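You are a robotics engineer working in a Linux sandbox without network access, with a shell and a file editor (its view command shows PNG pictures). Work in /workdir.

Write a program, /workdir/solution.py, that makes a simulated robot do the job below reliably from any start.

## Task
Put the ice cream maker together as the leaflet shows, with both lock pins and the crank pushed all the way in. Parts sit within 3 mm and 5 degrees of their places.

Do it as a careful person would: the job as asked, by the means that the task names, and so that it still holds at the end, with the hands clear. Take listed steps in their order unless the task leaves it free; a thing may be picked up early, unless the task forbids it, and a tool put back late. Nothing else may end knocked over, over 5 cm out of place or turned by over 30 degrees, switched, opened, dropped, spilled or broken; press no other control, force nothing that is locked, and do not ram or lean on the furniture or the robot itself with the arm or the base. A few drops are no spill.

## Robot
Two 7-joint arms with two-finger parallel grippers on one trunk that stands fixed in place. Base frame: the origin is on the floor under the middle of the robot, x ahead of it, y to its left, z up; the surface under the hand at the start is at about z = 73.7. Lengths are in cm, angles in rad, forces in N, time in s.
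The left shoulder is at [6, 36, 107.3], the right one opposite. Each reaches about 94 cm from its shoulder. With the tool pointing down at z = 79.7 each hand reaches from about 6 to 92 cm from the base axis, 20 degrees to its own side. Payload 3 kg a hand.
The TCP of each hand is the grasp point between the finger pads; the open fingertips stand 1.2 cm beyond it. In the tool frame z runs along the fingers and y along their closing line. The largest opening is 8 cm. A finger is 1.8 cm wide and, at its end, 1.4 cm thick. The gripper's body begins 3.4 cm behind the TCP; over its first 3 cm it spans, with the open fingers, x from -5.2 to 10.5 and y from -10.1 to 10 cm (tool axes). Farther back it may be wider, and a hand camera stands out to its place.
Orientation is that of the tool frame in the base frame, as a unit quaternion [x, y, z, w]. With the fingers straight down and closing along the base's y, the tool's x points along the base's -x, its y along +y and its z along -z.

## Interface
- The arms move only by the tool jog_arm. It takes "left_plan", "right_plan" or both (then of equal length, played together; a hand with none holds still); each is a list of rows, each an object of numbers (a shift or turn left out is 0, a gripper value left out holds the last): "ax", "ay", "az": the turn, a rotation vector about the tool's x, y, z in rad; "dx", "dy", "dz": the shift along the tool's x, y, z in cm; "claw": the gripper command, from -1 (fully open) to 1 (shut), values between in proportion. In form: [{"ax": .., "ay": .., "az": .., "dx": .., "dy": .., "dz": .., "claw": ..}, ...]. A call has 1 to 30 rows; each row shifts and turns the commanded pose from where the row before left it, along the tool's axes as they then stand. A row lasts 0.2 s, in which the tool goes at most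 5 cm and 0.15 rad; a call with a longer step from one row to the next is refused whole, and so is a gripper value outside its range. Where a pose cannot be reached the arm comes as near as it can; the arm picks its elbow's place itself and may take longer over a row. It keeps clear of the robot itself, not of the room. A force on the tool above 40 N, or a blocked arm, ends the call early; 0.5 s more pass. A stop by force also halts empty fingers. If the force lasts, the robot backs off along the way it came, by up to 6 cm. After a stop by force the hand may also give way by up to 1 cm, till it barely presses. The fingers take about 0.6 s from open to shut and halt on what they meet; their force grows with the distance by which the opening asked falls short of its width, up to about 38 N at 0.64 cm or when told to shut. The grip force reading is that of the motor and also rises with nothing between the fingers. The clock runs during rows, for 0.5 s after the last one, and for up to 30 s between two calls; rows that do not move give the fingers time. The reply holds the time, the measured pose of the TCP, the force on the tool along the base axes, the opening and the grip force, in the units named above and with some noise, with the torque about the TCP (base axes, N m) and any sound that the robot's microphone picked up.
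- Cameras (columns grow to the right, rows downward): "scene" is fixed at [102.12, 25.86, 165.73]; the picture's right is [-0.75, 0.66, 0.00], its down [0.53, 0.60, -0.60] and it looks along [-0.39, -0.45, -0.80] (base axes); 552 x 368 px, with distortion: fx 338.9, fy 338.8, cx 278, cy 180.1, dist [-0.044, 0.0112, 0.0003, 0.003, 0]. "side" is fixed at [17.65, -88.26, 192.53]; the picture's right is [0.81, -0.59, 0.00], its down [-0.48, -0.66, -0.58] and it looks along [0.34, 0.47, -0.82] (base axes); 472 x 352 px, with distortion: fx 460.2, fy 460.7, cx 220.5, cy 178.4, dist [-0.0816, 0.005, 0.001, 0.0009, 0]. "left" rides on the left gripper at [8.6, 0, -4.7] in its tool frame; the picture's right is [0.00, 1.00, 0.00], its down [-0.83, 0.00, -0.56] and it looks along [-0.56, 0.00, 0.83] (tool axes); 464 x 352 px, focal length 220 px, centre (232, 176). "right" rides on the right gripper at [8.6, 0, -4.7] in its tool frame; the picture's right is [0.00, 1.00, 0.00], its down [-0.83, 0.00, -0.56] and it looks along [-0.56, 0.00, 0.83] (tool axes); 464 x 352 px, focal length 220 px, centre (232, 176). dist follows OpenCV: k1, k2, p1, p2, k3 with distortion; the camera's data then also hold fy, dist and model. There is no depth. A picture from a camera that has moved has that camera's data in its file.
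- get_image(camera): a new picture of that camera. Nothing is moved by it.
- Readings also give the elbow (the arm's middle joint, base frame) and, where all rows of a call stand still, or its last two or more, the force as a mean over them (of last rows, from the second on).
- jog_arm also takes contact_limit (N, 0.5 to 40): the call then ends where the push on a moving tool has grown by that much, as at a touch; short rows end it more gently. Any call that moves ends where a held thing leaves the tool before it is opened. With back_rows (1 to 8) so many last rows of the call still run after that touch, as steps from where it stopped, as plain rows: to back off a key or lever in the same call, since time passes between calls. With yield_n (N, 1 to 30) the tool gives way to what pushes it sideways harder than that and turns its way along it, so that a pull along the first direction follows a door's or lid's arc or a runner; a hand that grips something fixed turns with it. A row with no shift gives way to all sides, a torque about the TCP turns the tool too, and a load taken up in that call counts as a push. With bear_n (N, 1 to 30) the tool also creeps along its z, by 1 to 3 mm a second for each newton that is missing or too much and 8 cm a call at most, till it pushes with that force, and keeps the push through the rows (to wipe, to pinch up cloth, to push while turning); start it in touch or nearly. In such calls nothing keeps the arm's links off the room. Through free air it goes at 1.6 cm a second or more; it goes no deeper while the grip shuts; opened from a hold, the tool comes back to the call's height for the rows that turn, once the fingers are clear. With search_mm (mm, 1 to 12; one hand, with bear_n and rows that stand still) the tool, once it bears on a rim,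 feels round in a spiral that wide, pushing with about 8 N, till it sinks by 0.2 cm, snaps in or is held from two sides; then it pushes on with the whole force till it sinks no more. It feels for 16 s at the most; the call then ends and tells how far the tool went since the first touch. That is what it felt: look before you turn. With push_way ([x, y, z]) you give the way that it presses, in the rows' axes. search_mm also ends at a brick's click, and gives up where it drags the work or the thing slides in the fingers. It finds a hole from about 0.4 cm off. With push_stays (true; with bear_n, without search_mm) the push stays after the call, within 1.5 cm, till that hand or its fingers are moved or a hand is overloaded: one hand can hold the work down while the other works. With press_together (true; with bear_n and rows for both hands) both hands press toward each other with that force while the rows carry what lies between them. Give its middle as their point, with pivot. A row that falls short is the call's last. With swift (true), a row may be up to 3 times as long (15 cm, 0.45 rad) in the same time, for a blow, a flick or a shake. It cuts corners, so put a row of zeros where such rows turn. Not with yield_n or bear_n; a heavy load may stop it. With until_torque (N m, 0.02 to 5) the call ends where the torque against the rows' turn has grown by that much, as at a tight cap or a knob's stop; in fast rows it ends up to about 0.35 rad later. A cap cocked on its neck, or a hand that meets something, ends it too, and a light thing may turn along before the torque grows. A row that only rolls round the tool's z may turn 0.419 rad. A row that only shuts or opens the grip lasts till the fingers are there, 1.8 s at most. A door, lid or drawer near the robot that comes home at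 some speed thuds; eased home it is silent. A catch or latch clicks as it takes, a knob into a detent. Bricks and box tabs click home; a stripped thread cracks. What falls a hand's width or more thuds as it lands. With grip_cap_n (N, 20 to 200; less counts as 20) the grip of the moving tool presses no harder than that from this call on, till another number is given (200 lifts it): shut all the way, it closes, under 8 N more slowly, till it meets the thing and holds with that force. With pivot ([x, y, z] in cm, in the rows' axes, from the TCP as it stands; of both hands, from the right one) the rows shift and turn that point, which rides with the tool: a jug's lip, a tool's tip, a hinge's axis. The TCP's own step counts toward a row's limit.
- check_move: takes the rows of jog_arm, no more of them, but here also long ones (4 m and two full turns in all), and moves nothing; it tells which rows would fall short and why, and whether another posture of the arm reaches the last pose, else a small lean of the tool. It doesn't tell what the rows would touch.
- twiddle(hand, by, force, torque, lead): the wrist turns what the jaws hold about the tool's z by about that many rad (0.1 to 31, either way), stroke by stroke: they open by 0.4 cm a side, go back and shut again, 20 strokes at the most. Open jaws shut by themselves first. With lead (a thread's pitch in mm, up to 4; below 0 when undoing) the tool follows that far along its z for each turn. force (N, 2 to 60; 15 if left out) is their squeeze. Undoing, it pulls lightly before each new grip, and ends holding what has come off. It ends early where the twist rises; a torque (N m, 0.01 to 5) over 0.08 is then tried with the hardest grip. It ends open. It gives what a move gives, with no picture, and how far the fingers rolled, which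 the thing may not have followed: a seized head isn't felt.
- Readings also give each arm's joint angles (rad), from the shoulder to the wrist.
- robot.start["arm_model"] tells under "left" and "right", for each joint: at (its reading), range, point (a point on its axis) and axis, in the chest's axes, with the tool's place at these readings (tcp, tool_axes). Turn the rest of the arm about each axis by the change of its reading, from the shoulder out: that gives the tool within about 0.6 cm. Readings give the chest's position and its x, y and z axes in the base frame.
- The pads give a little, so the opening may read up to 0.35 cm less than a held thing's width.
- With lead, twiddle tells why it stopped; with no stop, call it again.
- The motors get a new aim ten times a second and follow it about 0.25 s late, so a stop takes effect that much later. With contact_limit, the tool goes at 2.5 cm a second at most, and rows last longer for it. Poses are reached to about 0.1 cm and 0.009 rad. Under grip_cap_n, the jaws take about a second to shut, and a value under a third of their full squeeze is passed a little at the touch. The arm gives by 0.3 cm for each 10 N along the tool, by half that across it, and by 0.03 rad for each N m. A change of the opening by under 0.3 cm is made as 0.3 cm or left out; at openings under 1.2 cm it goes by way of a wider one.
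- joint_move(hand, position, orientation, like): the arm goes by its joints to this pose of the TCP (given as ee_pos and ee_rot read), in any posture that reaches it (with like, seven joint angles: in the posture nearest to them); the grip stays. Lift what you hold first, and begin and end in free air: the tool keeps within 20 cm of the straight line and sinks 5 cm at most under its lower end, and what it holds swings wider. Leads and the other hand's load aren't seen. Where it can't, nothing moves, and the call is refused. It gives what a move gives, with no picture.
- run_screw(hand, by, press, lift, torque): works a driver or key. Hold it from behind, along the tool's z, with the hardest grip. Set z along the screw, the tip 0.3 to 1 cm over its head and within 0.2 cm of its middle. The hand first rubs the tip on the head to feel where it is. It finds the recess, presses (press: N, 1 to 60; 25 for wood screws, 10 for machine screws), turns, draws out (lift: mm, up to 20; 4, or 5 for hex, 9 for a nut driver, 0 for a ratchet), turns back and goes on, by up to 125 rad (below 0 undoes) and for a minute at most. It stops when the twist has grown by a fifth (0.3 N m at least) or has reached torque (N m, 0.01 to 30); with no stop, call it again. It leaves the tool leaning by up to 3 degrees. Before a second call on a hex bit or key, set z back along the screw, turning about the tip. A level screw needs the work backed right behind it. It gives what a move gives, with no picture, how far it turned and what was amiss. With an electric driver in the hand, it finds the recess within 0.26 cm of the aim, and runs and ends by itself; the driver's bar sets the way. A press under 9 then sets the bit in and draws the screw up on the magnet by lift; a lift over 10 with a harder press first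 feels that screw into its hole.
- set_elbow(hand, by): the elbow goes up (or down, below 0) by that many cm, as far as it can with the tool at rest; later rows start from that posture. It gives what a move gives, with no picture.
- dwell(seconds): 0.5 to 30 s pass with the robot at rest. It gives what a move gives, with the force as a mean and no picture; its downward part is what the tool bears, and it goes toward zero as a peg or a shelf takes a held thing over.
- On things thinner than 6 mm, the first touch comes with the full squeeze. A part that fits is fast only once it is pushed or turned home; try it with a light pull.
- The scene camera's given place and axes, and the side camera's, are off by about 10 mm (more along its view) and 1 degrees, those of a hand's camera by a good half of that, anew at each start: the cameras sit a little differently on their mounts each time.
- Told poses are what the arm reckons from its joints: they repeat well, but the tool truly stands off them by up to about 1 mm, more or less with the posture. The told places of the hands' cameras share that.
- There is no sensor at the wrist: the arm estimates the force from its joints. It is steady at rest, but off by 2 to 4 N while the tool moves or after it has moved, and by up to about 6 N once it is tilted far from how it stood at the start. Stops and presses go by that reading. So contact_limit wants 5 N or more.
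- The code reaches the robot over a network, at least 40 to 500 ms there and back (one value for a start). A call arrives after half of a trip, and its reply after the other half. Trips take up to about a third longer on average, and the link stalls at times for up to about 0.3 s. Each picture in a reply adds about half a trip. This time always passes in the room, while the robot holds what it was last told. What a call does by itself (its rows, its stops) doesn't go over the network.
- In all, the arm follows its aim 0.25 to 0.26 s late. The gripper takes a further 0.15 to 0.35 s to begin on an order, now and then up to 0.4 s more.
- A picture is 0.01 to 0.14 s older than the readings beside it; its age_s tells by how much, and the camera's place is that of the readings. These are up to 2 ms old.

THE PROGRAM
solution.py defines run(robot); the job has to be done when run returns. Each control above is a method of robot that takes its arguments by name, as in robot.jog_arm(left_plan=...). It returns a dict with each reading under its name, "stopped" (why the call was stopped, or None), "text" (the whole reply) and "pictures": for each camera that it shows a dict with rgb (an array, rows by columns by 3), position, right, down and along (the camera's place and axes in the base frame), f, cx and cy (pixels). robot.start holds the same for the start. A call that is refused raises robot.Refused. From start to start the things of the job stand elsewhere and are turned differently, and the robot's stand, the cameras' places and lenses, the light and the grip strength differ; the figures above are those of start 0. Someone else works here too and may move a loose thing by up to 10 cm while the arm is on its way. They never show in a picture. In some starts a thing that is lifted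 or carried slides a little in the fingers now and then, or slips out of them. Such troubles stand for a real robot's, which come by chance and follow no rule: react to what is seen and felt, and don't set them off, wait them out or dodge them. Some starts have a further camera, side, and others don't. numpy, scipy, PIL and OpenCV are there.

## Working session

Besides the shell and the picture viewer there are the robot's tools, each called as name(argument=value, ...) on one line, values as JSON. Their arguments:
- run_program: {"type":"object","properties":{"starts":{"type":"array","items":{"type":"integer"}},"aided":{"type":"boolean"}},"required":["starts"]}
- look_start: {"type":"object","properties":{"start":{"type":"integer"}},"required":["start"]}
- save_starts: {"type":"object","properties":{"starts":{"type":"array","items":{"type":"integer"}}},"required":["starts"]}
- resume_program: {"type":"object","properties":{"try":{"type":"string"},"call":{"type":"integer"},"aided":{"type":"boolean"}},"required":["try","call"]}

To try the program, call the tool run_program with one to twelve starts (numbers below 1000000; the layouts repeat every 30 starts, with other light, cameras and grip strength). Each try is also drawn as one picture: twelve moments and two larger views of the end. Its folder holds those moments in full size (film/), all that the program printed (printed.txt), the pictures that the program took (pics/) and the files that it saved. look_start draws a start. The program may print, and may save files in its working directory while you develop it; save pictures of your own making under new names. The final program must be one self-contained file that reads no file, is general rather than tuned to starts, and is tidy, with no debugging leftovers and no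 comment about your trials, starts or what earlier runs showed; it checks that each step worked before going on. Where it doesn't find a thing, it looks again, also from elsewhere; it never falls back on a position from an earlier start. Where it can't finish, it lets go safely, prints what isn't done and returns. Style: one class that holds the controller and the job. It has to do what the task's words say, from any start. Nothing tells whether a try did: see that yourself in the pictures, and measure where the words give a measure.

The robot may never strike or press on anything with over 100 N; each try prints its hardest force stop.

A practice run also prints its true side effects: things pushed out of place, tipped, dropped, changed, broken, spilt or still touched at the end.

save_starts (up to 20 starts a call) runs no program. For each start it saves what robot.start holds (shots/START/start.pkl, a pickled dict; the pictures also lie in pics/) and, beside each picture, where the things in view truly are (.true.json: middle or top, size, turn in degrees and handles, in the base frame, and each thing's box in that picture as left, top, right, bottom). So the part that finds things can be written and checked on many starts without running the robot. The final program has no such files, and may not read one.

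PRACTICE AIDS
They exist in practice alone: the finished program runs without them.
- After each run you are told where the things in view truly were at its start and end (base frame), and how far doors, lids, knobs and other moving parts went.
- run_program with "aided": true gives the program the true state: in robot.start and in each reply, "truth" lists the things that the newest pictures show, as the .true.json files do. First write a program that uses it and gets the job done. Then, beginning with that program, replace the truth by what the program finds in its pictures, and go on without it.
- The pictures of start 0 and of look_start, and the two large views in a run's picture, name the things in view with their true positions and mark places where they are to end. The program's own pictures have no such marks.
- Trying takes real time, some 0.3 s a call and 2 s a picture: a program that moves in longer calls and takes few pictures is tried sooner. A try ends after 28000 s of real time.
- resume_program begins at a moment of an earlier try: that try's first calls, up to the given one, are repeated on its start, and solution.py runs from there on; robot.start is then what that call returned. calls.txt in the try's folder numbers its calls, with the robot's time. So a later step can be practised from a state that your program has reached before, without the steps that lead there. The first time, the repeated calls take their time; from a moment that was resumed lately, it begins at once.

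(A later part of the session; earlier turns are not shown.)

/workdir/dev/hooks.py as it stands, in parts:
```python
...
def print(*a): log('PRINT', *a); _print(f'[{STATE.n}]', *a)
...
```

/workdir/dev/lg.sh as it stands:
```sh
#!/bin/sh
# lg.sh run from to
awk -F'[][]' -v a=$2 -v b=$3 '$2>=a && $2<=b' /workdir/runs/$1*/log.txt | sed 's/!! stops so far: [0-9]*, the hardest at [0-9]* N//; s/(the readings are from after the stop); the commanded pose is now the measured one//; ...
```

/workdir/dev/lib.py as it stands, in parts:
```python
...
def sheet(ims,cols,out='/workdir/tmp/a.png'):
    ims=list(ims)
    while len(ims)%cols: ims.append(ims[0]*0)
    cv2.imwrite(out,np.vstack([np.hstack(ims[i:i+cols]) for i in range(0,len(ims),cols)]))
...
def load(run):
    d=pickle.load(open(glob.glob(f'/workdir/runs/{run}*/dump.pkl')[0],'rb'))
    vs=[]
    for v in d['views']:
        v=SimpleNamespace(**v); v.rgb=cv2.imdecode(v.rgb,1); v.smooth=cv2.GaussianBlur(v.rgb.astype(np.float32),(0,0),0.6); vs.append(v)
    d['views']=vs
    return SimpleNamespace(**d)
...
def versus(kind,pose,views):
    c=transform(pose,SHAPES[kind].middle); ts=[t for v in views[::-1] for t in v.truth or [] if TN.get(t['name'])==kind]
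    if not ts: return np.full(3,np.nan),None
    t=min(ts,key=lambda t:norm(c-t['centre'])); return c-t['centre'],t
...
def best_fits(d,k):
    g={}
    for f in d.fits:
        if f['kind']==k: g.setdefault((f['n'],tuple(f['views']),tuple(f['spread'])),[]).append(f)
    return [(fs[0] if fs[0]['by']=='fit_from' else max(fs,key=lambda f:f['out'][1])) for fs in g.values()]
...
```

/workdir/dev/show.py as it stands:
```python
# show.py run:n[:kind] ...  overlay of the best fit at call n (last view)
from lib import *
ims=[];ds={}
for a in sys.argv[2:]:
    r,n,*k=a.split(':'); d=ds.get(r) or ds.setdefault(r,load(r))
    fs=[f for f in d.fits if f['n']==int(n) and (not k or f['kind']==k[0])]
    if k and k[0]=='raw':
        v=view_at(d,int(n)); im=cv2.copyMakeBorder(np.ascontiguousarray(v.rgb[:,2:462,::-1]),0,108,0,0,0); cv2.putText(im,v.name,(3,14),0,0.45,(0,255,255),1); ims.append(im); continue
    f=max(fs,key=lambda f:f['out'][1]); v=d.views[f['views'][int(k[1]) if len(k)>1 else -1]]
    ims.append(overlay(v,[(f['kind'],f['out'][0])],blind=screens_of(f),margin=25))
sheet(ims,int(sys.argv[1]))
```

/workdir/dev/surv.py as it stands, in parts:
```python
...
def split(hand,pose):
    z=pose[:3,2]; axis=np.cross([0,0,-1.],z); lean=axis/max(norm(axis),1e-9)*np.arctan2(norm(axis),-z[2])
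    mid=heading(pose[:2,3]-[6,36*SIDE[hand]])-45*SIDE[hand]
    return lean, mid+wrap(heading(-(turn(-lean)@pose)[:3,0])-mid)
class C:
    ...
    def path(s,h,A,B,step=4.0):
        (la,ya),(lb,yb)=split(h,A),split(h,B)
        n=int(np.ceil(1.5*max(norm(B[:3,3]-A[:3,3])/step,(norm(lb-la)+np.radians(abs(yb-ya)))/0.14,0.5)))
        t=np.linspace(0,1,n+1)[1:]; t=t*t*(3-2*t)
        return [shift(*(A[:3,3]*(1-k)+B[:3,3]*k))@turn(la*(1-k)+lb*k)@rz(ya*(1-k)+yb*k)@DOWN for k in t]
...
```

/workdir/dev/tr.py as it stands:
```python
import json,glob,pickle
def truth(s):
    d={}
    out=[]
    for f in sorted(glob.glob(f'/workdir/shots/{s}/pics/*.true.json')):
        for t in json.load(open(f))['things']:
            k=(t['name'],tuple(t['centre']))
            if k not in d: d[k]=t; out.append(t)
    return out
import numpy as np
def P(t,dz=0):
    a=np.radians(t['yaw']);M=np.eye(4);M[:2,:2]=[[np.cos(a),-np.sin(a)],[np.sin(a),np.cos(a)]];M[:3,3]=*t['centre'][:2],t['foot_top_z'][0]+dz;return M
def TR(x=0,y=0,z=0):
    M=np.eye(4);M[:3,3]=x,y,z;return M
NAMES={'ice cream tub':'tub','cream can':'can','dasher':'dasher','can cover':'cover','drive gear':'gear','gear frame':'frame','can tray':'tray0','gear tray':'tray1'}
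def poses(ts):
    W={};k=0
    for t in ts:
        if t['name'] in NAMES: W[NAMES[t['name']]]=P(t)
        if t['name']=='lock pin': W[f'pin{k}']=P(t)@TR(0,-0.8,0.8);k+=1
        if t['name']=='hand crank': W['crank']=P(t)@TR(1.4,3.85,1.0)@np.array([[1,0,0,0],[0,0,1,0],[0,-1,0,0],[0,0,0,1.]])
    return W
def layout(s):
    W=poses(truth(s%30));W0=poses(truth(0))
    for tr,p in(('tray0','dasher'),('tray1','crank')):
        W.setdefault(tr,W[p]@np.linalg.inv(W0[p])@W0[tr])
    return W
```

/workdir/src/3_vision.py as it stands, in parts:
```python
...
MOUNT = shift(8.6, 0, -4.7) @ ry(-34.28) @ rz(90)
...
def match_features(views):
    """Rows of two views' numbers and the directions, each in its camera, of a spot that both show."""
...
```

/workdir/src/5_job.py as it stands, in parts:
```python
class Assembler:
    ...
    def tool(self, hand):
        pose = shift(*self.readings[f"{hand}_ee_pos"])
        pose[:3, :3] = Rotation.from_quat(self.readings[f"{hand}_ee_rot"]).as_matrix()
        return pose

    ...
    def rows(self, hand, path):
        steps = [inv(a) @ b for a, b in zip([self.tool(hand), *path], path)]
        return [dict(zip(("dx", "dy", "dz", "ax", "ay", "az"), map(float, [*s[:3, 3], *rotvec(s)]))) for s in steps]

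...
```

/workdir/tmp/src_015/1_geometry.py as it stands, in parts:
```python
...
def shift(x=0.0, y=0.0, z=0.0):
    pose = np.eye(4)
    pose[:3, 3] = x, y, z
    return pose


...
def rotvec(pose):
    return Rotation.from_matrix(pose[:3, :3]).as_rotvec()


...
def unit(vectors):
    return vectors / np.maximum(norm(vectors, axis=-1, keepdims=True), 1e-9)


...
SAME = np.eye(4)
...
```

```bash
cd /workdir; sh dev/lg.sh 017_start200 214 260 330 | grep -v 'travel>move\|settle'; echo; sh dev/lg.sh 017_start197 164 196 230 | grep -v 'look_at\|settle'
```

```text
[215] refit ok frame n=1 v=1 share 0.58 moved 0.05 err [ 0.03 -0.16 -0. ] yaw -0.0 tilt 2.3/2
[216] . r pick>take_hold>move 6 t 406.7 [ 89.99 -17.15 82.04] F [-1. 1. -2.] w 7.99 0.0 
[217] refit ok frame n=1 v=1 share 0.50 moved 0.11 err [ 0.02 -0.22 0.05] yaw -0.7 tilt 1.8/2
[221] . r pick>take_hold>feel 14 t 413.1 [ 92.18 -16.59 78.82] F [-1. -1. -0.] w 7.99 0.1 {'cl': 7} !! stopped in row 14 (right hand): the force on the tool changed by as much as was asked; the commanded pose now lies on the row's line, as far along as the tool got
[222] . r pick>take_hold>move 1 t 413.9 [ 92.07 -16.62 78.89] F [-0. 1. -1.] w 7.99 0.0 
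[223] . r pick>take_hold>set_fingers 1 t 415.6 [ 92.12 -16.61 79.14] F [-2. -0. 3.] w 4.81 27.7 
[224] . r pick>move 5 t 417.2 [ 92.07 -16.61 81.83] F [-0. -1. -4.] w 4.81 28.1 
[225] . r pick>move 8 t 419.4 [ 92. -16.54 100.41] F [-1. -1. -4.] w 4.81 28.0 
[226] held frame n=63 v=1 share 0.20 moved 0.16 err [ 0.91 0.58 -0.57] yaw 6.2 tilt 5.8/2 inhand [-0.31 1.13 4.24]
[226] SEAT
[229] held frame n=46 v=1 share 0.32 moved 0.16 err [0.2 0.19 0.05] yaw 0.8 tilt 4.5/14 inhand [-0.36 1.07 4.41]
[230] . r lower_in>aim>aim>move 3 t 427.8 [65.64 6.66 97.9 ] F [-2. -1. -4.] w 4.81 27.6 
[231] held frame n=1 v=1 share 0.35 moved 0.24 err [0.22 0.09 0.18] yaw 0.3 tilt 3.1/12 inhand [-0.15 1.19 4.37]
[231] refit ok tub n=1 v=2 share 0.37 moved 0.29 err [ 0.26 -0. -0.2 ] yaw 1.2 tilt 0.0/0
[232] . r lower_in>aim>aim>move 4 t 429.7 [66.89 10.37 94.46] F [-2. 0. -3.] w 4.81 27.6 
[233] held frame n=1 v=1 share 0.42 moved 0.02 err [0.24 0.1 0.15] yaw 0.1 tilt 0.2/11 inhand [-0.16 1.2 4.36]
[238] . r lower_in>feel 19 t 434.8 [66.94 10.42 93.92] F [-2. -0. -3.] w 4.81 28.4 {'cl': 9} !! stopped in row 5 (right hand): the force on the tool changed by as much as was asked; the commanded pose now lies on the row's line, as far along as the tool got
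[238] ROUND from 2.62
[239] . r lower_in>feel_round 10 t 446.6 [67.24 10.81 93.32] F [-2. 0. -2.] w 4.79 27.8 {'bear_n': 12, 'search_mm': 5, 'push_way': [-0.15088373617631953, 0.35036446746975436, 0.924380245403433]} !! the right tool went since the first touch: [0.33, 0.39, -0.57] | stopped in row 10 (right hand): it sank and bears again, or is held
[239] ROUND short 2.05
[239] PRINT frame: the frame does not go in
[240] . l work>recover>move 1 t 447.4 [ 37.95 41.9 112.15] F [1. 0. 0.] w 5.17 0.1 
[241] . r work>recover>move 6 t 449.2 [ 67.3 10.84 100.23] F [-1. 0. -4.] w 4.79 27.3 
[246] refit ok tub n=1 v=2 share 0.42 moved 0.22 err [-0. 0. -0.34] yaw -0.2 tilt 0.0/0
[246] ATTEMPT frame t=460.9
[246] SEAT
[250] held frame n=1 v=1 share 0.43 moved 0.42 err [0.12 0.15 0.1 ] yaw 0.4 tilt 4.1/13 inhand [-0.57 1.21 4.28]
[251] . r lower_in>aim>aim>move 3 t 471.6 [65.82 6.7 97.62] F [ 0. -0. -3.] w 4.79 27.6 
[252] held frame n=1 v=1 share 0.44 moved 0.04 err [0.17 0.17 0.09] yaw 0.6 tilt 1.2/11 inhand [-0.58 1.25 4.28]
[252] refit ok tub n=1 v=2 share 0.45 moved 0.23 err [ 0.15 -0.1 -0.2 ] yaw -0.4 tilt 0.0/0
[253] . r lower_in>aim>aim>move 4 t 473.7 [67.01 10.28 94.47] F [-2. -1. -5.] w 4.79 27.4 
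[254] held frame n=1 v=1 share 0.43 moved 0.10 err [0.17 0.1 0.07] yaw 1.0 tilt 1.1/10 inhand [-0.62 1.33 4.25]
[257] . r lower_in>feel 19 t 477.4 [67.02 10.28 93.67] F [-1. 3. -3.] w 4.79 27.6 {'cl': 9} !! stopped in row 5 (right hand): the force on the tool changed by as much as was asked; the commanded pose now lies on the row's line, as far along as the tool got
[257] ROUND from 2.40
[258] . r lower_in>feel_round 10 t 494.6 [67.12 9.33 93.52] F [-1. 8. 4.] w 4.36 25.4 {'bear_n': 12, 'search_mm': 5, 'push_way': [-0.23998559005713946, 0.381773423662327, 0.8925558635458468]} !! the right tool went since the first touch: [0.14, -0.93, -0.11]
[258] ROUND short 2.24
[258] PRINT frame: the frame does not go in
[259] . l work>recover>move 1 t 495.4 [ 38. 42.05 112.17] F [ 1. 0. -0.] w 5.17 0.1 
[260] . r work>recover>move 5 t 497.5 [67.23 8.97 99.52] F [-1. -1. -4.] w 3.92 26.3 

[164] . l pick>take_hold>set_fingers 1 t 378.9 [78.97 51.38 78.36] F [-0. 0. -0.] w 2.18 41.9 
[165] . l pick>move 5 t 380.7 [78.95 51.36 81.31] F [-1. -1. -2.] w 2.18 42.1 
[166] . l pick>move 8 t 383.0 [79.02 51.37 98.67] F [ 1. 1. -2.] w 2.18 41.7 
[167] held cover n=1 v=1 share 0.56 moved 0.42 err [-0.17 0.21 0.68] yaw -77.9 tilt 0.4/1 inhand [0.16 0.03 2.55]
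[167] SEAT
[169] . l lower_in>aim>aim>travel>move 21 t 388.6 [63.85 10.01 98.82] F [-0. 0. -2.] w 2.18 41.8 
[170] held cover n=1 v=1 share 0.59 moved 0.03 err [0.2 0.32 0.79] yaw -78.6 tilt 0.6/1 inhand [0.19 0.03 2.54]
[171] . l lower_in>aim>aim>move 3 t 390.3 [71.94 8.97 98.74] F [-1. 1. -2.] w 0.0 28.3 !! stopped in row 3 (left hand): the held thing left the tool; the commanded pose is now the measured one
[171] PRINT cover: the cover slipped out of the fingers
[172] . l work>recover>move 1 t 391.3 [71.93 8.93 98.77] F [ 1. 1. -2.] w 0.0 28.8 
[173] . r work>recover>move 1 t 392.2 [ 38.12 -42. 112.34] F [3. 1. 0.] w 8.0 0.0 
[177] refit ok tub n=1 v=2 share 0.43 moved 0.09 err [0.15 0.09 0.75] yaw 0.4 tilt 0.0/0
[177] ATTEMPT cover t=399.7
[181] refit FAIL cover n=1 v=2 share 0.08 moved 0.22 err [-0.54 0.07 -6.31] yaw -80.0 tilt 0.2/87
[181] refit ok cover n=1 v=2 share 0.36 moved 0.42 err [-4.47 0.17 5.43] yaw -117.5 tilt 1.2/87
[185] refit ok cover n=1 v=2 share 0.40 moved 0.14 err [-4.38 0.25 5.5 ] yaw -117.5 tilt 1.1/87
[186] grip cover left [0. 0. 2.62] lean [ 1. 0. -0.] roll 1 strain 0.0
[187] . l pick>take_hold>set_fingers 1 t 419.8 [ 64.98 9.01 105.38] F [ 1. 1. -1.] w 4.97 0.0 
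[188] . l pick>take_hold>travel>move 17 t 423.9 [68.35 8.97 97.16] F [ 0. 2. -1.] w 4.97 0.0 
[189] refit ok cover n=1 v=1 share 0.35 moved 0.13 err [-4.49 0.19 5.47] yaw -116.8 tilt 1.1/87
[190] . l pick>take_hold>move 2 t 425.5 [68.24 9.02 93.33] F [-0. 1. -1.] w 4.97 0.0 
[191] refit ok cover n=1 v=1 share 0.29 moved 0.13 err [-4.49 0.29 5.4 ] yaw -116.1 tilt 1.3/87
[193] . l pick>take_hold>feel 14 t 430.4 [68.24 9.2 89.22] F [ 0. 2. -2.] w 4.97 0.1 {'cl': 7} 
[194] . l pick>take_hold>set_fingers 1 t 431.9 [68.16 9.15 89.21] F [-1. 0. -1.] w 0.72 42.0 
[195] . l pick>take_hold>set_fingers 1 t 433.8 [68.23 9.25 89.25] F [ 0. 1. -1.] w 4.97 0.1 
[195] PRINT cover: the fingers did not get the cover
[196] . l work>recover>move 6 t 435.7 [68.2 9.17 97.2 ] F [-0. 1. -3.] w 4.97 0.0 
```

```bash
cd /workdir; sh dev/lg.sh 017_start183 250 502 420 | grep 'OFFSET\|ROUND\|push_in>feel\|push_home>feel\|INSPECT\|release short'
```

```text
[274] release short 0.24
[280] INSPECT gear True [0.29 0.2 0.48] [-0.02 -0.19 0.29]
[309] release short 0.06
[315] INSPECT frame True [0.06 0.03 1.37] [-0.01 -0.05 0.06]
[351] OFFSET
[352] . r push_in>feel 23 t 664.1 [ 71.25 -15.18 89.61] F [-0. -1. 3.] w 1.47 27.5 {'cl': 11} Fo [-0. 4. -0.] [75.81, -6.39, 89.47] !! stopped in row 18 (right hand): the force on the tool changed by as much as was asked; the commanded pose now lies on the row's line, as far along as the tool got
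[352] ROUND from 2.66
[353] . r push_in>feel_round 10 t 678.9 [ 73.62 -11.97 89.32] F [-0. -3. 2.] w 1.47 28.2 {'bear_n': 16, 'search_mm': 5, 'push_way': [-0.9827144830855882, -0.012364345494934939, 0.18471428665457185]} Fo [-0. 4. -1.] [76.05, -6.0, 89.52] !! the right tool went since the first touch: [2.34, 3.14, -0.33] | stopped in row 10 (right hand): it sank and bears again, or is held from two sides; the commanded pose is now the me
[353] ROUND short -1.28
[354] . r push_in>push_home>feel 1 t 679.8 [ 73.63 -11.97 89.32] F [-3. -5. 4.] w 1.47 28.0 {'cl': 24} Fo [ 0. 4. -2.] [76.05, -6.0, 89.52] 
[355] . r push_in>push_home>feel 25 t 682.4 [ 74.09 -11.72 89.34] F [ 1. -4. 0.] w 1.47 28.2 {'cl': 12} Fo [-2. 4. -0.] [76.24, -5.6, 89.55] !! stopped in row 10 (right hand): the force on the tool changed by as much as was asked; the commanded pose now lies on the row's line, as far along as the tool got
[357] release short -1.67
[365] INSPECT pin 1 True [-0.15 0.11 0.3 ] [-0.01 0.15 0.1 ]
[422] OFFSET
[423] . r push_in>feel 23 t 813.1 [57.84 -7.12 89.09] F [ 1. -2. 2.] w 1.47 27.9 {'cl': 11} Fo [-0. 2. -1.] [62.73, 1.6, 89.55] !! stopped in row 16 (right hand): the force on the tool changed by as much as was asked; the commanded pose now lies on the row's line, as far along as the tool got
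[423] ROUND from 2.74
[424] . r push_in>feel_round 10 t 824.9 [59.18 -3.61 89.11] F [-1. -3. 2.] w 1.47 28.0 {'bear_n': 16, 'search_mm': 5, 'push_way': [-0.9829606113932778, 0.004798361714749716, 0.18375367254617886]} Fo [ 0. 2. -1.] [63.0, 2.0, 89.59] !! the right tool went since the first touch: [1.34, 3.49, 0.07] | stopped in row 10 (right hand): it sank and bears again, or is held from two sides; the commanded pose is now the measured
[424] ROUND short -0.92
[425] . r push_in>push_home>feel 1 t 825.7 [59.18 -3.61 89.12] F [-2. -5. 3.] w 1.47 27.9 {'cl': 24} Fo [-0. 2. -1.] [63.0, 2.0, 89.59] 
[426] . r push_in>push_home>feel 25 t 827.8 [59.36 -3.18 89.11] F [ 0. -2. 2.] w 1.47 27.7 {'cl': 12} Fo [1. 3. 0.] [63.27, 2.33, 89.64] !! stopped in row 8 (right hand): the force on the tool changed by as much as was asked; the commanded pose now lies on the row's line, as far along as the tool got
[428] release short -1.33
[436] INSPECT pin 2 True [0.1 0.14 1.42] [ 0.16 -0.1 -0.02]
[472] OFFSET
[473] . r push_in>feel 23 t 907.2 [ 79.72 -16.69 92.05] F [1. 1. 4.] w 0.78 28.6 {'cl': 11} Fo [-1. 2. -1.] [58.78, 1.11, 89.6] !! stopped in row 23 (right hand): the force on the tool changed by as much as was asked; the commanded pose now lies on the row's line, as far along as the tool got
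[473] ROUND from 5.10
[474] . r push_in>feel_round 10 t 916.9 [ 77.83 -15.39 92.71] F [ 1. -1. 0.] w 0.78 27.7 {'bear_n': 16, 'search_mm': 5, 'push_way': [0.008406306156634017, 0.9999109585903967, 0.010363826881735294]} Fo [-2. 1. -1.] [58.75, 1.18, 89.59] !! the right tool went since the first touch: [-1.8, 1.33, 0.68] | stopped in row 10 (right hand): it sank and bears again, or is held from two sides; the commanded pose is now the meas
[474] ROUND short 2.91
[475] . r push_in>push_home>feel 12 t 919.9 [ 75.99 -14.26 92.96] F [ 10. -10. 1.] w 0.78 28.3 {'cl': 24} Fo [-8. 7. -2.] [58.53, 1.36, 89.44] 
[476] . r push_in>push_home>feel 26 t 924.5 [ 74.71 -13.6 93.1 ] F [ 4. -3. -0.] w 0.77 28.2 {'cl': 12} Fo [-1. 1. -0.] [58.36, 1.56, 89.28] !! stopped in row 20 (right hand): the force on the tool changed by as much as was asked; the commanded pose now lies on the row's line, as far along as the tool got
[478] release short -0.51
[485] INSPECT crank True [0.11 0.41 2.32] [ 0.11 -0.08 -0.41]
[501] INSPECT crank True [-0.06 0.24 1.31] [-0.06 -0.04 -0.24]
```

```bash
cd /workdir; sh dev/lg.sh 017_start197 1 164 130 | grep 'refit\|held\|release sh' | head -60; cd dev; export OMP_NUM_THREADS=1; python3 show.py 3 017_start200:226:frame 017_start200:229:frame 017_start200:233:frame 017_start197:170:raw 017_start197:181:raw 017_start197:189:raw
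```

```text
[30] refit ok tub n=6 v=14 share 0.33 moved 0.10 err [-0.02 -0.13 -0.09] yaw 0.4 tilt 0.0/0
[30] refit ok tray n=6 v=14 share 0.55 moved 0.68 err [-0.23 -0.25 -0.46] yaw -179.6 tilt 0.9/0
[30] refit ok tray n=5 v=14 share 0.48 moved 0.63 err [ 0.12 0.01 -0.97] yaw -179.0 tilt 2.1/0
[30] refit ok can n=6 v=14 share 0.53 moved 0.69 err [0.28 0.3 0.45] yaw 5.4 tilt 0.4/0
[30] refit ok dasher n=6 v=14 share 0.39 moved 0.35 err [ 0.06 0.09 -0.21] yaw 90.1 tilt 1.9/0
[30] refit ok cover n=5 v=14 share 0.54 moved 0.80 err [0.39 0.29 0.43] yaw -77.8 tilt 2.3/0
[30] refit ok gear n=2 v=14 share 0.40 moved 0.74 err [0.09 0.15 0.5 ] yaw 71.9 tilt 0.8/0
[30] refit ok frame n=6 v=14 share 0.48 moved 0.23 err [ 0.03 -0.12 -0.06] yaw -0.6 tilt 0.8/0
[30] refit ok crank n=6 v=14 share 0.43 moved 0.31 err [-0.08 -0.12 0.04] yaw -0.2 tilt 89.3/0
[30] refit ok pin n=6 v=14 share 0.37 moved 0.34 err [-0.09 -0.17 0.12] yaw -1.1 tilt 0.4/0
[30] refit ok pin n=2 v=14 share 0.35 moved 0.32 err [-0.08 -0.1 0.06] yaw 0.1 tilt 0.6/0
[35] refit ok tub n=1 v=1 share 0.35 moved 0.20 err [ 0.15 -0.21 -0.02] yaw -0.1 tilt 0.0/0
[37] refit ok tub n=1 v=1 share 0.29 moved 0.12 err [ 0.17 -0.1 0.01] yaw 1.2 tilt 0.0/0
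[46] refit ok tub n=1 v=2 share 0.39 moved 1.04 err [ 0.21 -0.01 0.45] yaw -0.2 tilt 0.0/0
[50] refit ok tub n=1 v=1 share 0.39 moved 0.22 err [0.03 0.11 0.47] yaw 0.2 tilt 0.0/0
[52] refit ok tub n=1 v=1 share 0.35 moved 0.17 err [-0.01 0.04 0.62] yaw -0.1 tilt 0.0/0
[62] refit ok tub n=1 v=2 share 0.43 moved 0.51 err [0.18 0.03 0.63] yaw 0.6 tilt 0.0/0
[66] refit ok tub n=1 v=1 share 0.42 moved 0.14 err [0.11 0.14 0.58] yaw 0.6 tilt 0.0/0
[68] refit ok tub n=1 v=1 share 0.37 moved 0.10 err [0.07 0.14 0.68] yaw 0.6 tilt 0.0/0
[77] refit ok tub n=1 v=2 share 0.45 moved 0.85 err [0.21 0.11 0.55] yaw -0.2 tilt 0.0/0
[81] refit ok can n=1 v=2 share 0.75 moved 0.43 err [0.11 0.11 0.79] yaw 4.6 tilt 0.3/0
[85] refit ok can n=1 v=1 share 0.81 moved 0.09 err [0.03 0.11 0.83] yaw 4.4 tilt 0.2/0
[87] refit ok can n=1 v=1 share 0.69 moved 0.06 err [0.06 0.11 0.79] yaw 4.4 tilt 0.2/0
[95] held can n=1 v=1 share 0.64 moved 0.33 err [0.03 0.13 0.81] yaw 2.0 tilt 0.4/0 inhand [-0.28 3.85 10.07]
[98] held can n=1 v=1 share 0.63 moved 0.02 err [0.02 0.11 0.85] yaw 2.2 tilt 0.1/0 inhand [-0.25 3.84 10.07]
[100] held can n=1 v=1 share 0.62 moved 0.05 err [0.03 0.11 0.84] yaw 1.7 tilt 0.3/0 inhand [-0.27 3.8 10.06]
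[100] refit ok tub n=1 v=2 share 0.43 moved 0.19 err [0.07 0.21 0.48] yaw -0.2 tilt 0.0/0
[102] held can n=1 v=1 share 0.67 moved 0.02 err [0.02 0.15 0.87] yaw 2.0 tilt 0.3/0 inhand [-0.25 3.81 10.06]
[109] release short 0.42
[115] refit ok tub n=1 v=2 share 0.42 moved 0.14 err [0.15 0.13 0.57] yaw 0.3 tilt 0.0/0
[115] refit ok can n=2 v=2 share 0.73 moved 0.32 err [0.11 0.09 0.89] yaw 1.0 tilt 0.4/0
[119] refit ok dasher n=1 v=2 share 0.59 moved 0.87 err [0.17 0.07 0.62] yaw 90.1 tilt 0.6/0
[123] refit ok dasher n=1 v=1 share 0.54 moved 0.10 err [0.07 0.09 0.66] yaw 90.1 tilt 0.6/0
[125] refit ok dasher n=1 v=1 share 0.58 moved 0.05 err [0.03 0.08 0.7 ] yaw 90.1 tilt 0.4/0
[131] held dasher n=1 v=1 share 0.57 moved 0.54 err [0.04 0.17 0.85] yaw 90.1 tilt 0.3/0 inhand [-0.46 0.04 12.69]
[134] held dasher n=1 v=1 share 0.52 moved 0.09 err [0.18 0.16 0.97] yaw 90.4 tilt 0.2/0 inhand [-0.41 0.05 12.61]
[136] held dasher n=1 v=1 share 0.53 moved 0.01 err [0.16 0.27 0.95] yaw 90.3 tilt 0.1/0 inhand [-0.42 0.04 12.61]
[136] refit ok tub n=1 v=2 share 0.48 moved 0.11 err [0.13 0.18 0.67] yaw -0.4 tilt 0.0/0
[138] held dasher n=1 v=1 share 0.52 moved 0.03 err [0.18 0.15 1.02] yaw 89.8 tilt 0.5/0 inhand [-0.42 0.04 12.58]
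[144] release short 0.33
[150] refit ok tub n=1 v=2 share 0.43 moved 0.07 err [0.15 0.12 0.67] yaw 0.4 tilt 0.0/0
[150] refit ok dasher n=2 v=2 share 0.51 moved 0.21 err [0.11 0.13 0.82] yaw 90.5 tilt 0.3/0
[154] refit ok cover n=1 v=2 share 0.71 moved 0.52 err [-0.01 0.07 0.63] yaw -77.9 tilt 1.4/0
[158] refit ok cover n=1 v=1 share 0.73 moved 0.18 err [-0.16 0.16 0.65] yaw -78.1 tilt 1.4/0
[160] refit ok cover n=1 v=1 share 0.69 moved 0.05 err [-0.14 0.16 0.71] yaw -77.9 tilt 1.0/0
```

View /workdir/tmp/a.png

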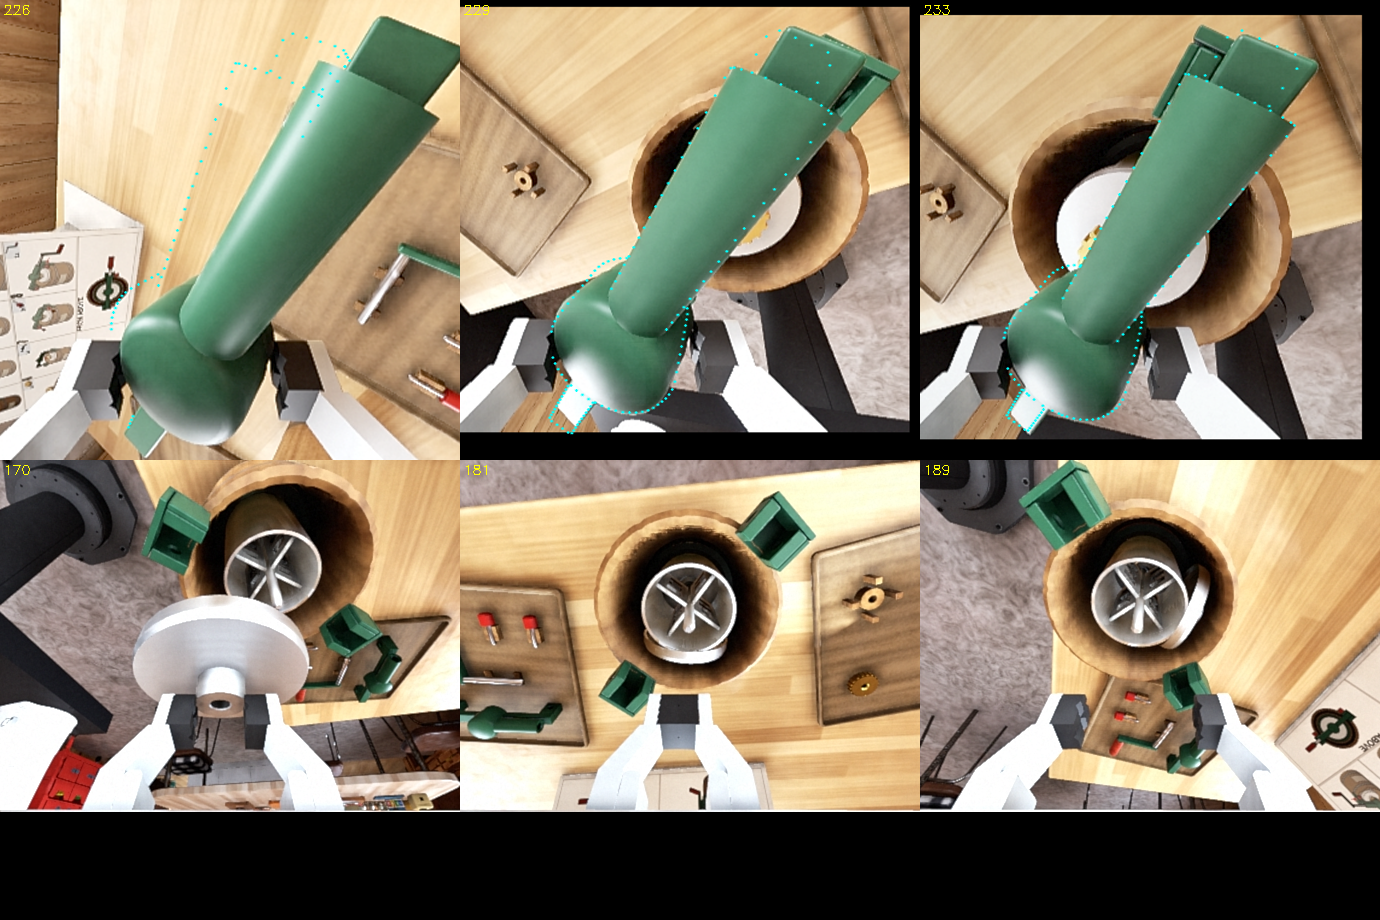

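```bash
cd /workdir/dev; export OMP_NUM_THREADS=1; cat > mounts.py <<'E'
from lib import *
out={}
for r in sorted(glob.glob('/workdir/runs/01[4-7]*/dump.pkl')):
    run=r.split('/')[-2]; d=load(run)
    for h,i0 in (('left',0),('right',7)):
        C=inv(d.views[i0].told)@d.views[i0].pose
        mine=lambda v: np.allclose(inv(v.told)@v.pose,C,atol=1e-6)
        E=[]
        for k in ('can','cover','gear','dasher','frame','pin','crank'):
            for f in best_fits(d,k):
                vs=[d.views[i] for i in f['views']]
                if len(vs)<=2 and f['by']=='refit' and all(map(mine,vs)) and f['out'][1]>0.35:
                    e=versus(k,f['out'][0],vs)[0]
                    if norm(e)<1.2: E.append(np.mean([e@v.tool[:3,:3] for v in vs],0))
        if len(E)<3: continue
        e=np.median(E,0); M=MOUNT@C
        print(run,h[0],len(E),'corr',(M-MOUNT)[:3,3],'err',e)
        out[run,h]=dict(M=M,e=e,n=len(E),ims=[v.rgb for v in d.views[i0:i0+7]],told=[v.told for v in d.views[i0:i0+7]])
pickle.dump(out,open('/workdir/tmp/mounts.pkl','wb'))
E
python3 mounts.py | sed 's/  */ /g' | paste - - | cut -c1-170; cat > /tmp/t.py <<'E'
import sys; sys.path.insert(0,'/workdir/dev')
from lib import *
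o=pickle.load(open('/workdir/tmp/mounts.pkl','rb'))
ims=[]
for k in (('016_start184','left'),('016_start186','right')):
    m=np.mean(o[k]['ims'],0)[230:352]
    m=255*(m/255)**0.6
    ims.append(np.hstack([cv2.resize(m[:,a:b,::-1],None,fx=4.6,fy=4.6,interpolation=cv2.INTER_CUBIC) for a,b in ((20,170),(294,444))]).clip(0,255).astype('u1'))
sheet(ims,1)
E
python3 /tmp/t.py
```

```text
014_start126 l 15 corr [-0.11 0.21 0. ] err [ 0.06 0.11 -0.06]	014_start126 r 8 corr [ 0.29 -0.12 -0.45] err [-0.04 -0.01 0.03]
014_start149 l 15 corr [ 0.47 -0.43 -0.33] err [ 0.02 -0.04 0.01]	014_start149 r 11 corr [ 0.77 -0.53 -0.92] err [-0.01 0.02 0.09]
014_start151 l 16 corr [-0.49 -0.11 0.3 ] err [0.02 0. 0.14]	014_start151 r 7 corr [ 0.22 -0.09 -0.36] err [-0.05 -0.01 0.06]
014_start152 l 18 corr [-0.01 0.03 0.38] err [ 0.06 -0.15 -0.01]	014_start152 r 6 corr [ 0.43 -0.21 -0.24] err [ 0.03 0.02 -0.05]
014_start153 l 23 corr [-0.68 -0.43 0.72] err [ 0.04 -0.01 -0.07]	014_start154 l 12 corr [-0.1 0.42 -0.16] err [ 0.03 0.03 -0.1 ]
014_start155 l 18 corr [-0.16 0.19 0.23] err [ 0.02 -0. -0.08]	014_start155 r 7 corr [-1.05 0.31 -0.11] err [ 0. -0.03 -0.08]
014_start157 l 13 corr [ 0.01 -0.35 -0.22] err [ 0.07 0.03 -0. ]	014_start157 r 11 corr [ 0.28 -0.39 -0.78] err [-0.03 0.03 -0.06]
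014_start158 l 14 corr [ 0. -0.06 -0.12] err [-0.03 -0. -0.06]	014_start160 l 15 corr [-0.34 -0.29 0.79] err [-0.05 0.06 -0.04]
015_start180 l 16 corr [0.12 0.54 0.43] err [-0. -0.02 -0.05]	015_start180 r 17 corr [ 0.2 0.6 -0.64] err [ 0.02 -0.03 0.12]
015_start181 l 15 corr [-0.58 -0.57 0.87] err [ 0.05 -0.01 -0.09]	015_start182 l 15 corr [ 0.37 0.32 -0.41] err [ 0.03 -0.1 0.05]
015_start182 r 15 corr [ 0.21 -0.29 0.29] err [ 0.03 -0. 0.07]	015_start183 l 19 corr [-0.43 -0.16 0.34] err [ 0.01 0. -0.07]
015_start183 r 14 corr [ 0.72 0.18 -0.15] err [ 0.07 0.03 -0.04]	015_start184 l 15 corr [-0.21 0.13 -0.47] err [-0.02 -0.01 -0.02]
015_start184 r 11 corr [ 0.39 -0.46 0.06] err [ 0. -0.07 -0.03]	015_start185 l 14 corr [-0.27 0.44 -0.45] err [-0.01 0.04 -0.12]
015_start185 r 11 corr [ 0.4 -0.28 -0.18] err [-0.01 -0.04 0.05]	015_start186 l 16 corr [-0.13 -0.26 0.26] err [ 0.02 -0.03 -0.04]
015_start187 l 19 corr [-0.25 -0.36 -0.02] err [0.04 0.08 0.01]	015_start187 r 21 corr [ 0.17 -0.15 -0.82] err [-0.03 0.05 0.07]
015_start188 l 17 corr [-1.61 -0.71 0.95] err [ 0.01 0.02 -0.05]	015_start189 l 19 corr [-0.45 0.02 0.62] err [-0.01 -0.07 -0.08]
015_start189 r 17 corr [ 0.45 0.64 -0.43] err [-0.02 -0.06 -0.04]	016_start181 l 31 corr [-0.6 -0.6 0.84] err [ 0.04 -0.01 -0.1 ]
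016_start181 r 39 corr [-0.05 -0.19 0.2 ] err [-0.02 0.01 0.04]	016_start182 l 32 corr [ 0.28 0.34 -0.46] err [-0.02 -0.06 -0.02]
016_start182 r 32 corr [ 0.24 -0.31 0.22] err [ 0.02 -0.01 0.03]	016_start183 l 7 corr [-0.42 -0.18 0.32] err [-0.01 -0.04 -0.01]
016_start184 l 32 corr [-0.17 0.11 -0.49] err [ 0.05 -0.01 -0.02]	016_start184 r 33 corr [ 0.33 -0.43 0.12] err [-0.09 -0.01 0.07]
016_start185 l 32 corr [-0.23 0.44 -0.42] err [ 0.02 0.03 -0.07]	016_start185 r 30 corr [ 0.39 -0.26 -0.16] err [-0.06 -0.01 0.06]
016_start186 l 31 corr [-0.15 -0.26 0.21] err [-0.01 -0. -0.07]	016_start186 r 33 corr [-0.71 -0.1 0.45] err [-0.02 0. 0.1 ]
016_start188 l 32 corr [-1.56 -0.7 0.84] err [ 0.05 0.01 -0.14]	016_start188 r 42 corr [-0.23 -0.41 0.04] err [-0.02 0.01 0.13]
016_start200 l 32 corr [ 0.03 0.14 -0. ] err [ 0.01 -0.01 0.03]	016_start200 r 5 corr [ 0.27 0.11 -0.04] err [-0.02 -0.12 -0.03]
017_start183 l 40 corr [-0.42 -0.14 0.24] err [ 0.01 0.01 -0.15]	017_start183 r 30 corr [ 0.72 0.22 -0.04] err [-0. 0.01 0.17]
017_start197 l 21 corr [-0.5 0.48 -1.95] err [ 0.05 0.12 -0.82]	017_start200 l 35 corr [0.05 0.12 0.01] err [ 0.01 -0.04 0.07]
017_start200 r 12 corr [ 0.32 0.11 -0.02] err [ 0.1 0.06 -0.01]	
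```

View /workdir/tmp/a.png

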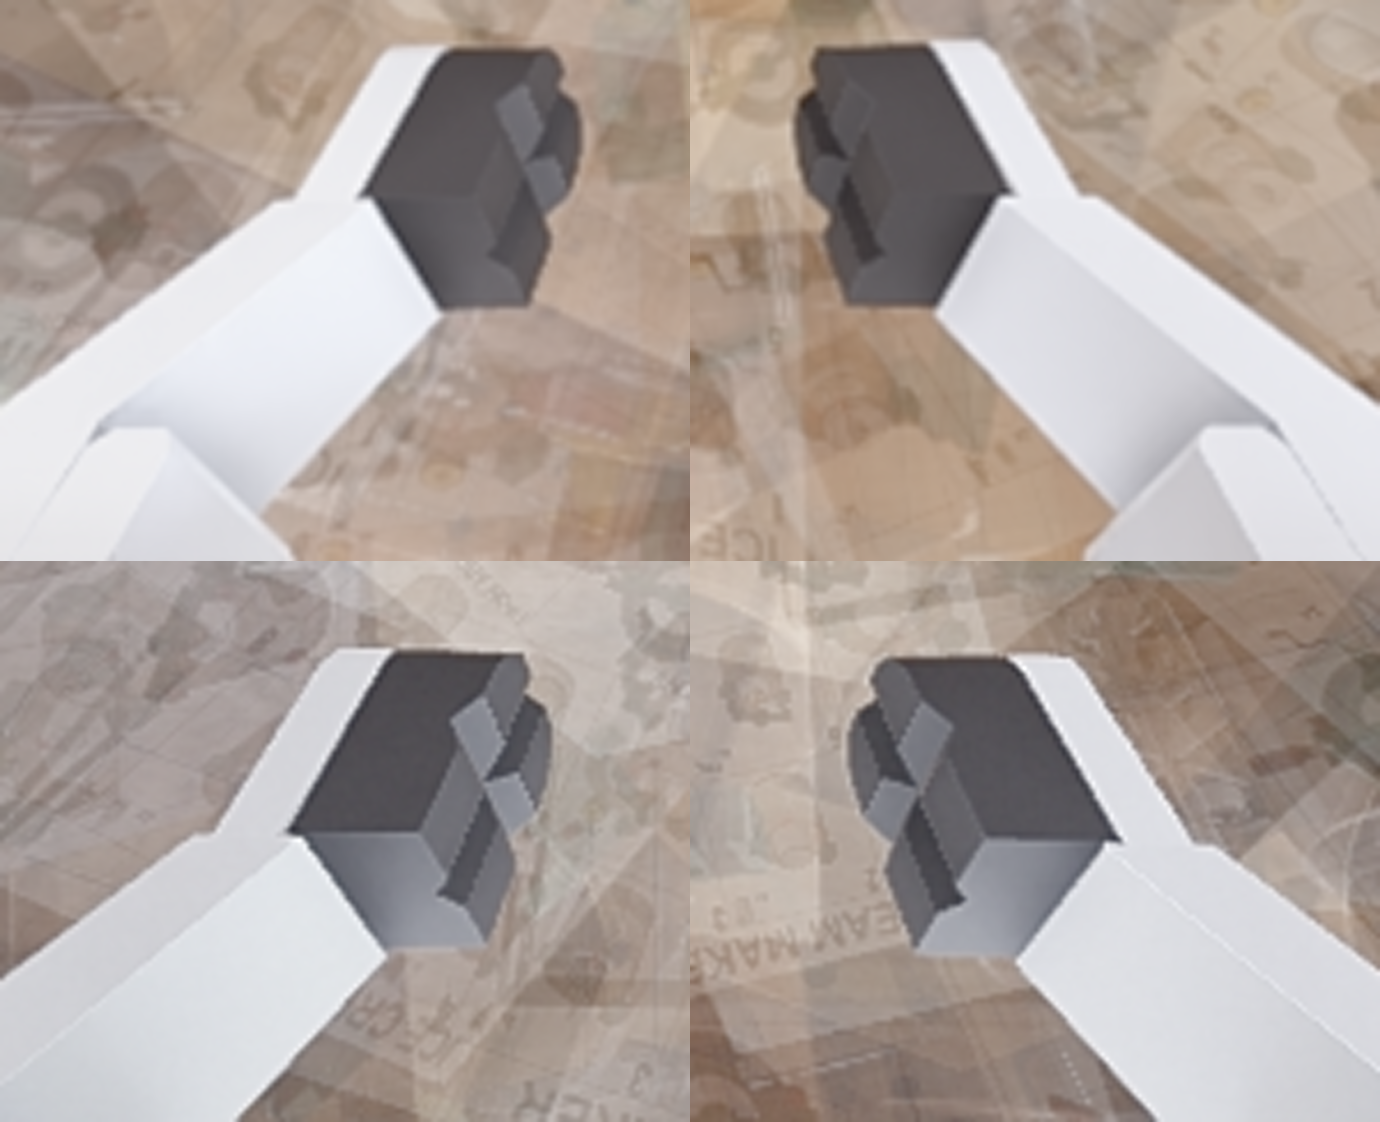

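```bash
cd /workdir/dev; export OMP_NUM_THREADS=1; cat > /tmp/t.py <<'E'
import sys; sys.path.insert(0,'/workdir/dev')
from lib import *
d=load('017_start197'); vs=d.views[:7]
told=np.array([v.told for v in vs]); m=match_features(vs)
o=pickle.load(open('/workdir/tmp/mounts.pkl','rb'))['017_start197','left']
def misses(C,rows):
    poses=told@C; one,two=poses[rows[:,0].astype(int)],poses[rows[:,1].astype(int)]
    base=two[:,:3,3]-one[:,:3,3]; a=unit(np.einsum("nij,nj->ni",one[:,:3,:3],rows[:,2:5])); b=unit(np.einsum("nij,nj->ni",two[:,:3,:3],rows[:,5:8]))
    A,B=np.cross(base,a),np.cross(base,b); return 220*(a*B).sum(1)/np.hypot(norm(A,axis=1),norm(B,axis=1))
Ce=inv(MOUNT)@o['M']; Ct=inv(MOUNT)@shift(*-o['e'])@o['M']
print(np.degrees(rotvec(Ce)),Ce[:3,3],Ct[:3,3])
for i,j in combinations(range(7),2):
    r=m[(m[:,0]==i)&(m[:,1]==j)]
    if len(r)>2:
        e,t=misses(Ce,r),misses(Ct,r)
        print(i,j,len(r),'inl',(abs(e)<.5).sum(),(abs(t)<.5).sum(),'med',np.median(misses(SAME,r)).round(1),np.median(e).round(2),np.median(t).round(2))
sheet([v.rgb[:,:,::-1] for v in vs[:6]],3)
E
python3 /tmp/t.py; sh lg.sh 017_start197 0 15 150
```

```text
[ 0.45 -0.   -0.31] [ 0.48  1.51 -1.33] [ 0.37  1.09 -0.63]
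0 1 115 inl 103 37 med -0.8 -0.24 -0.58
0 2 58 inl 46 50 med 0.3 -0.27 -0.07
0 3 53 inl 44 40 med -0.6 0.18 -0.32
0 4 15 inl 10 10 med -1.3 -0.01 0.1
0 6 73 inl 61 46 med -0.8 -0.35 -0.47
1 2 35 inl 31 24 med -0.6 0.21 -0.38
1 3 30 inl 22 21 med -0.5 0.05 -0.17
1 4 4 inl 0 0 med -11.8 -10.64 -11.0
1 5 13 inl 2 2 med -0.8 -0.21 -0.42
1 6 24 inl 20 19 med -1.1 0.14 -0.33
2 3 264 inl 245 239 med 0.1 0.03 -0.17
2 4 45 inl 2 26 med -0.2 -0.84 -0.45
2 5 8 inl 1 0 med -5.4 -4.86 -5.22
2 6 94 inl 79 78 med -0.5 -0.11 -0.34
3 4 92 inl 58 10 med -1.3 -0.44 -0.77
3 5 16 inl 5 2 med -3.7 0.42 -1.0
3 6 85 inl 73 71 med -0.6 -0.06 -0.19
4 5 20 inl 9 2 med -2.0 -0.18 -0.64
4 6 24 inl 4 4 med -0.8 -0.71 -0.7
5 6 77 inl 11 7 med -0.6 -0.65 -0.69
[1] . r survey>park>travel>move 13 t 3.2 [ 37.94 -41.94 112. ] F [ 2. -1. -1.] w 8.0 0.0 
[2] . l work>survey>travel>move 8 t 5.6 [ 54.67 45.01 109.62] F [ 0. -0. -2.] w 8.0 0.0 
[4] . l work>survey>travel>move 14 t 9.5 [ 55.31 9.66 106.94] F [ 0. 0. -1.] w 8.0 0.1 
[6] . l work>survey>travel>move 21 t 14.8 [ 66.76 24.26 106.55] F [ 2. 0. -1.] w 8.0 0.1 
[8] . l work>survey>travel>move 30 t 21.9 [ 59.29 16.95 107.3 ] F [ 1. 0. -3.] w 8.0 0.0 
[10] . l work>survey>travel>move 13 t 25.6 [ 64.92 37.4 107.68] F [ 0. 1. -1.] w 8.0 0.0 
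[12] . l work>survey>travel>move 19 t 30.5 [ 47.66 22.21 100.92] F [ 1. 1. -1.] w 8.0 0.0 
[14] . l work>survey>travel>move 12 t 34.0 [ 55.31 7.72 108.29] F [ 1. 1. -2.] w 8.0 0.1 
```

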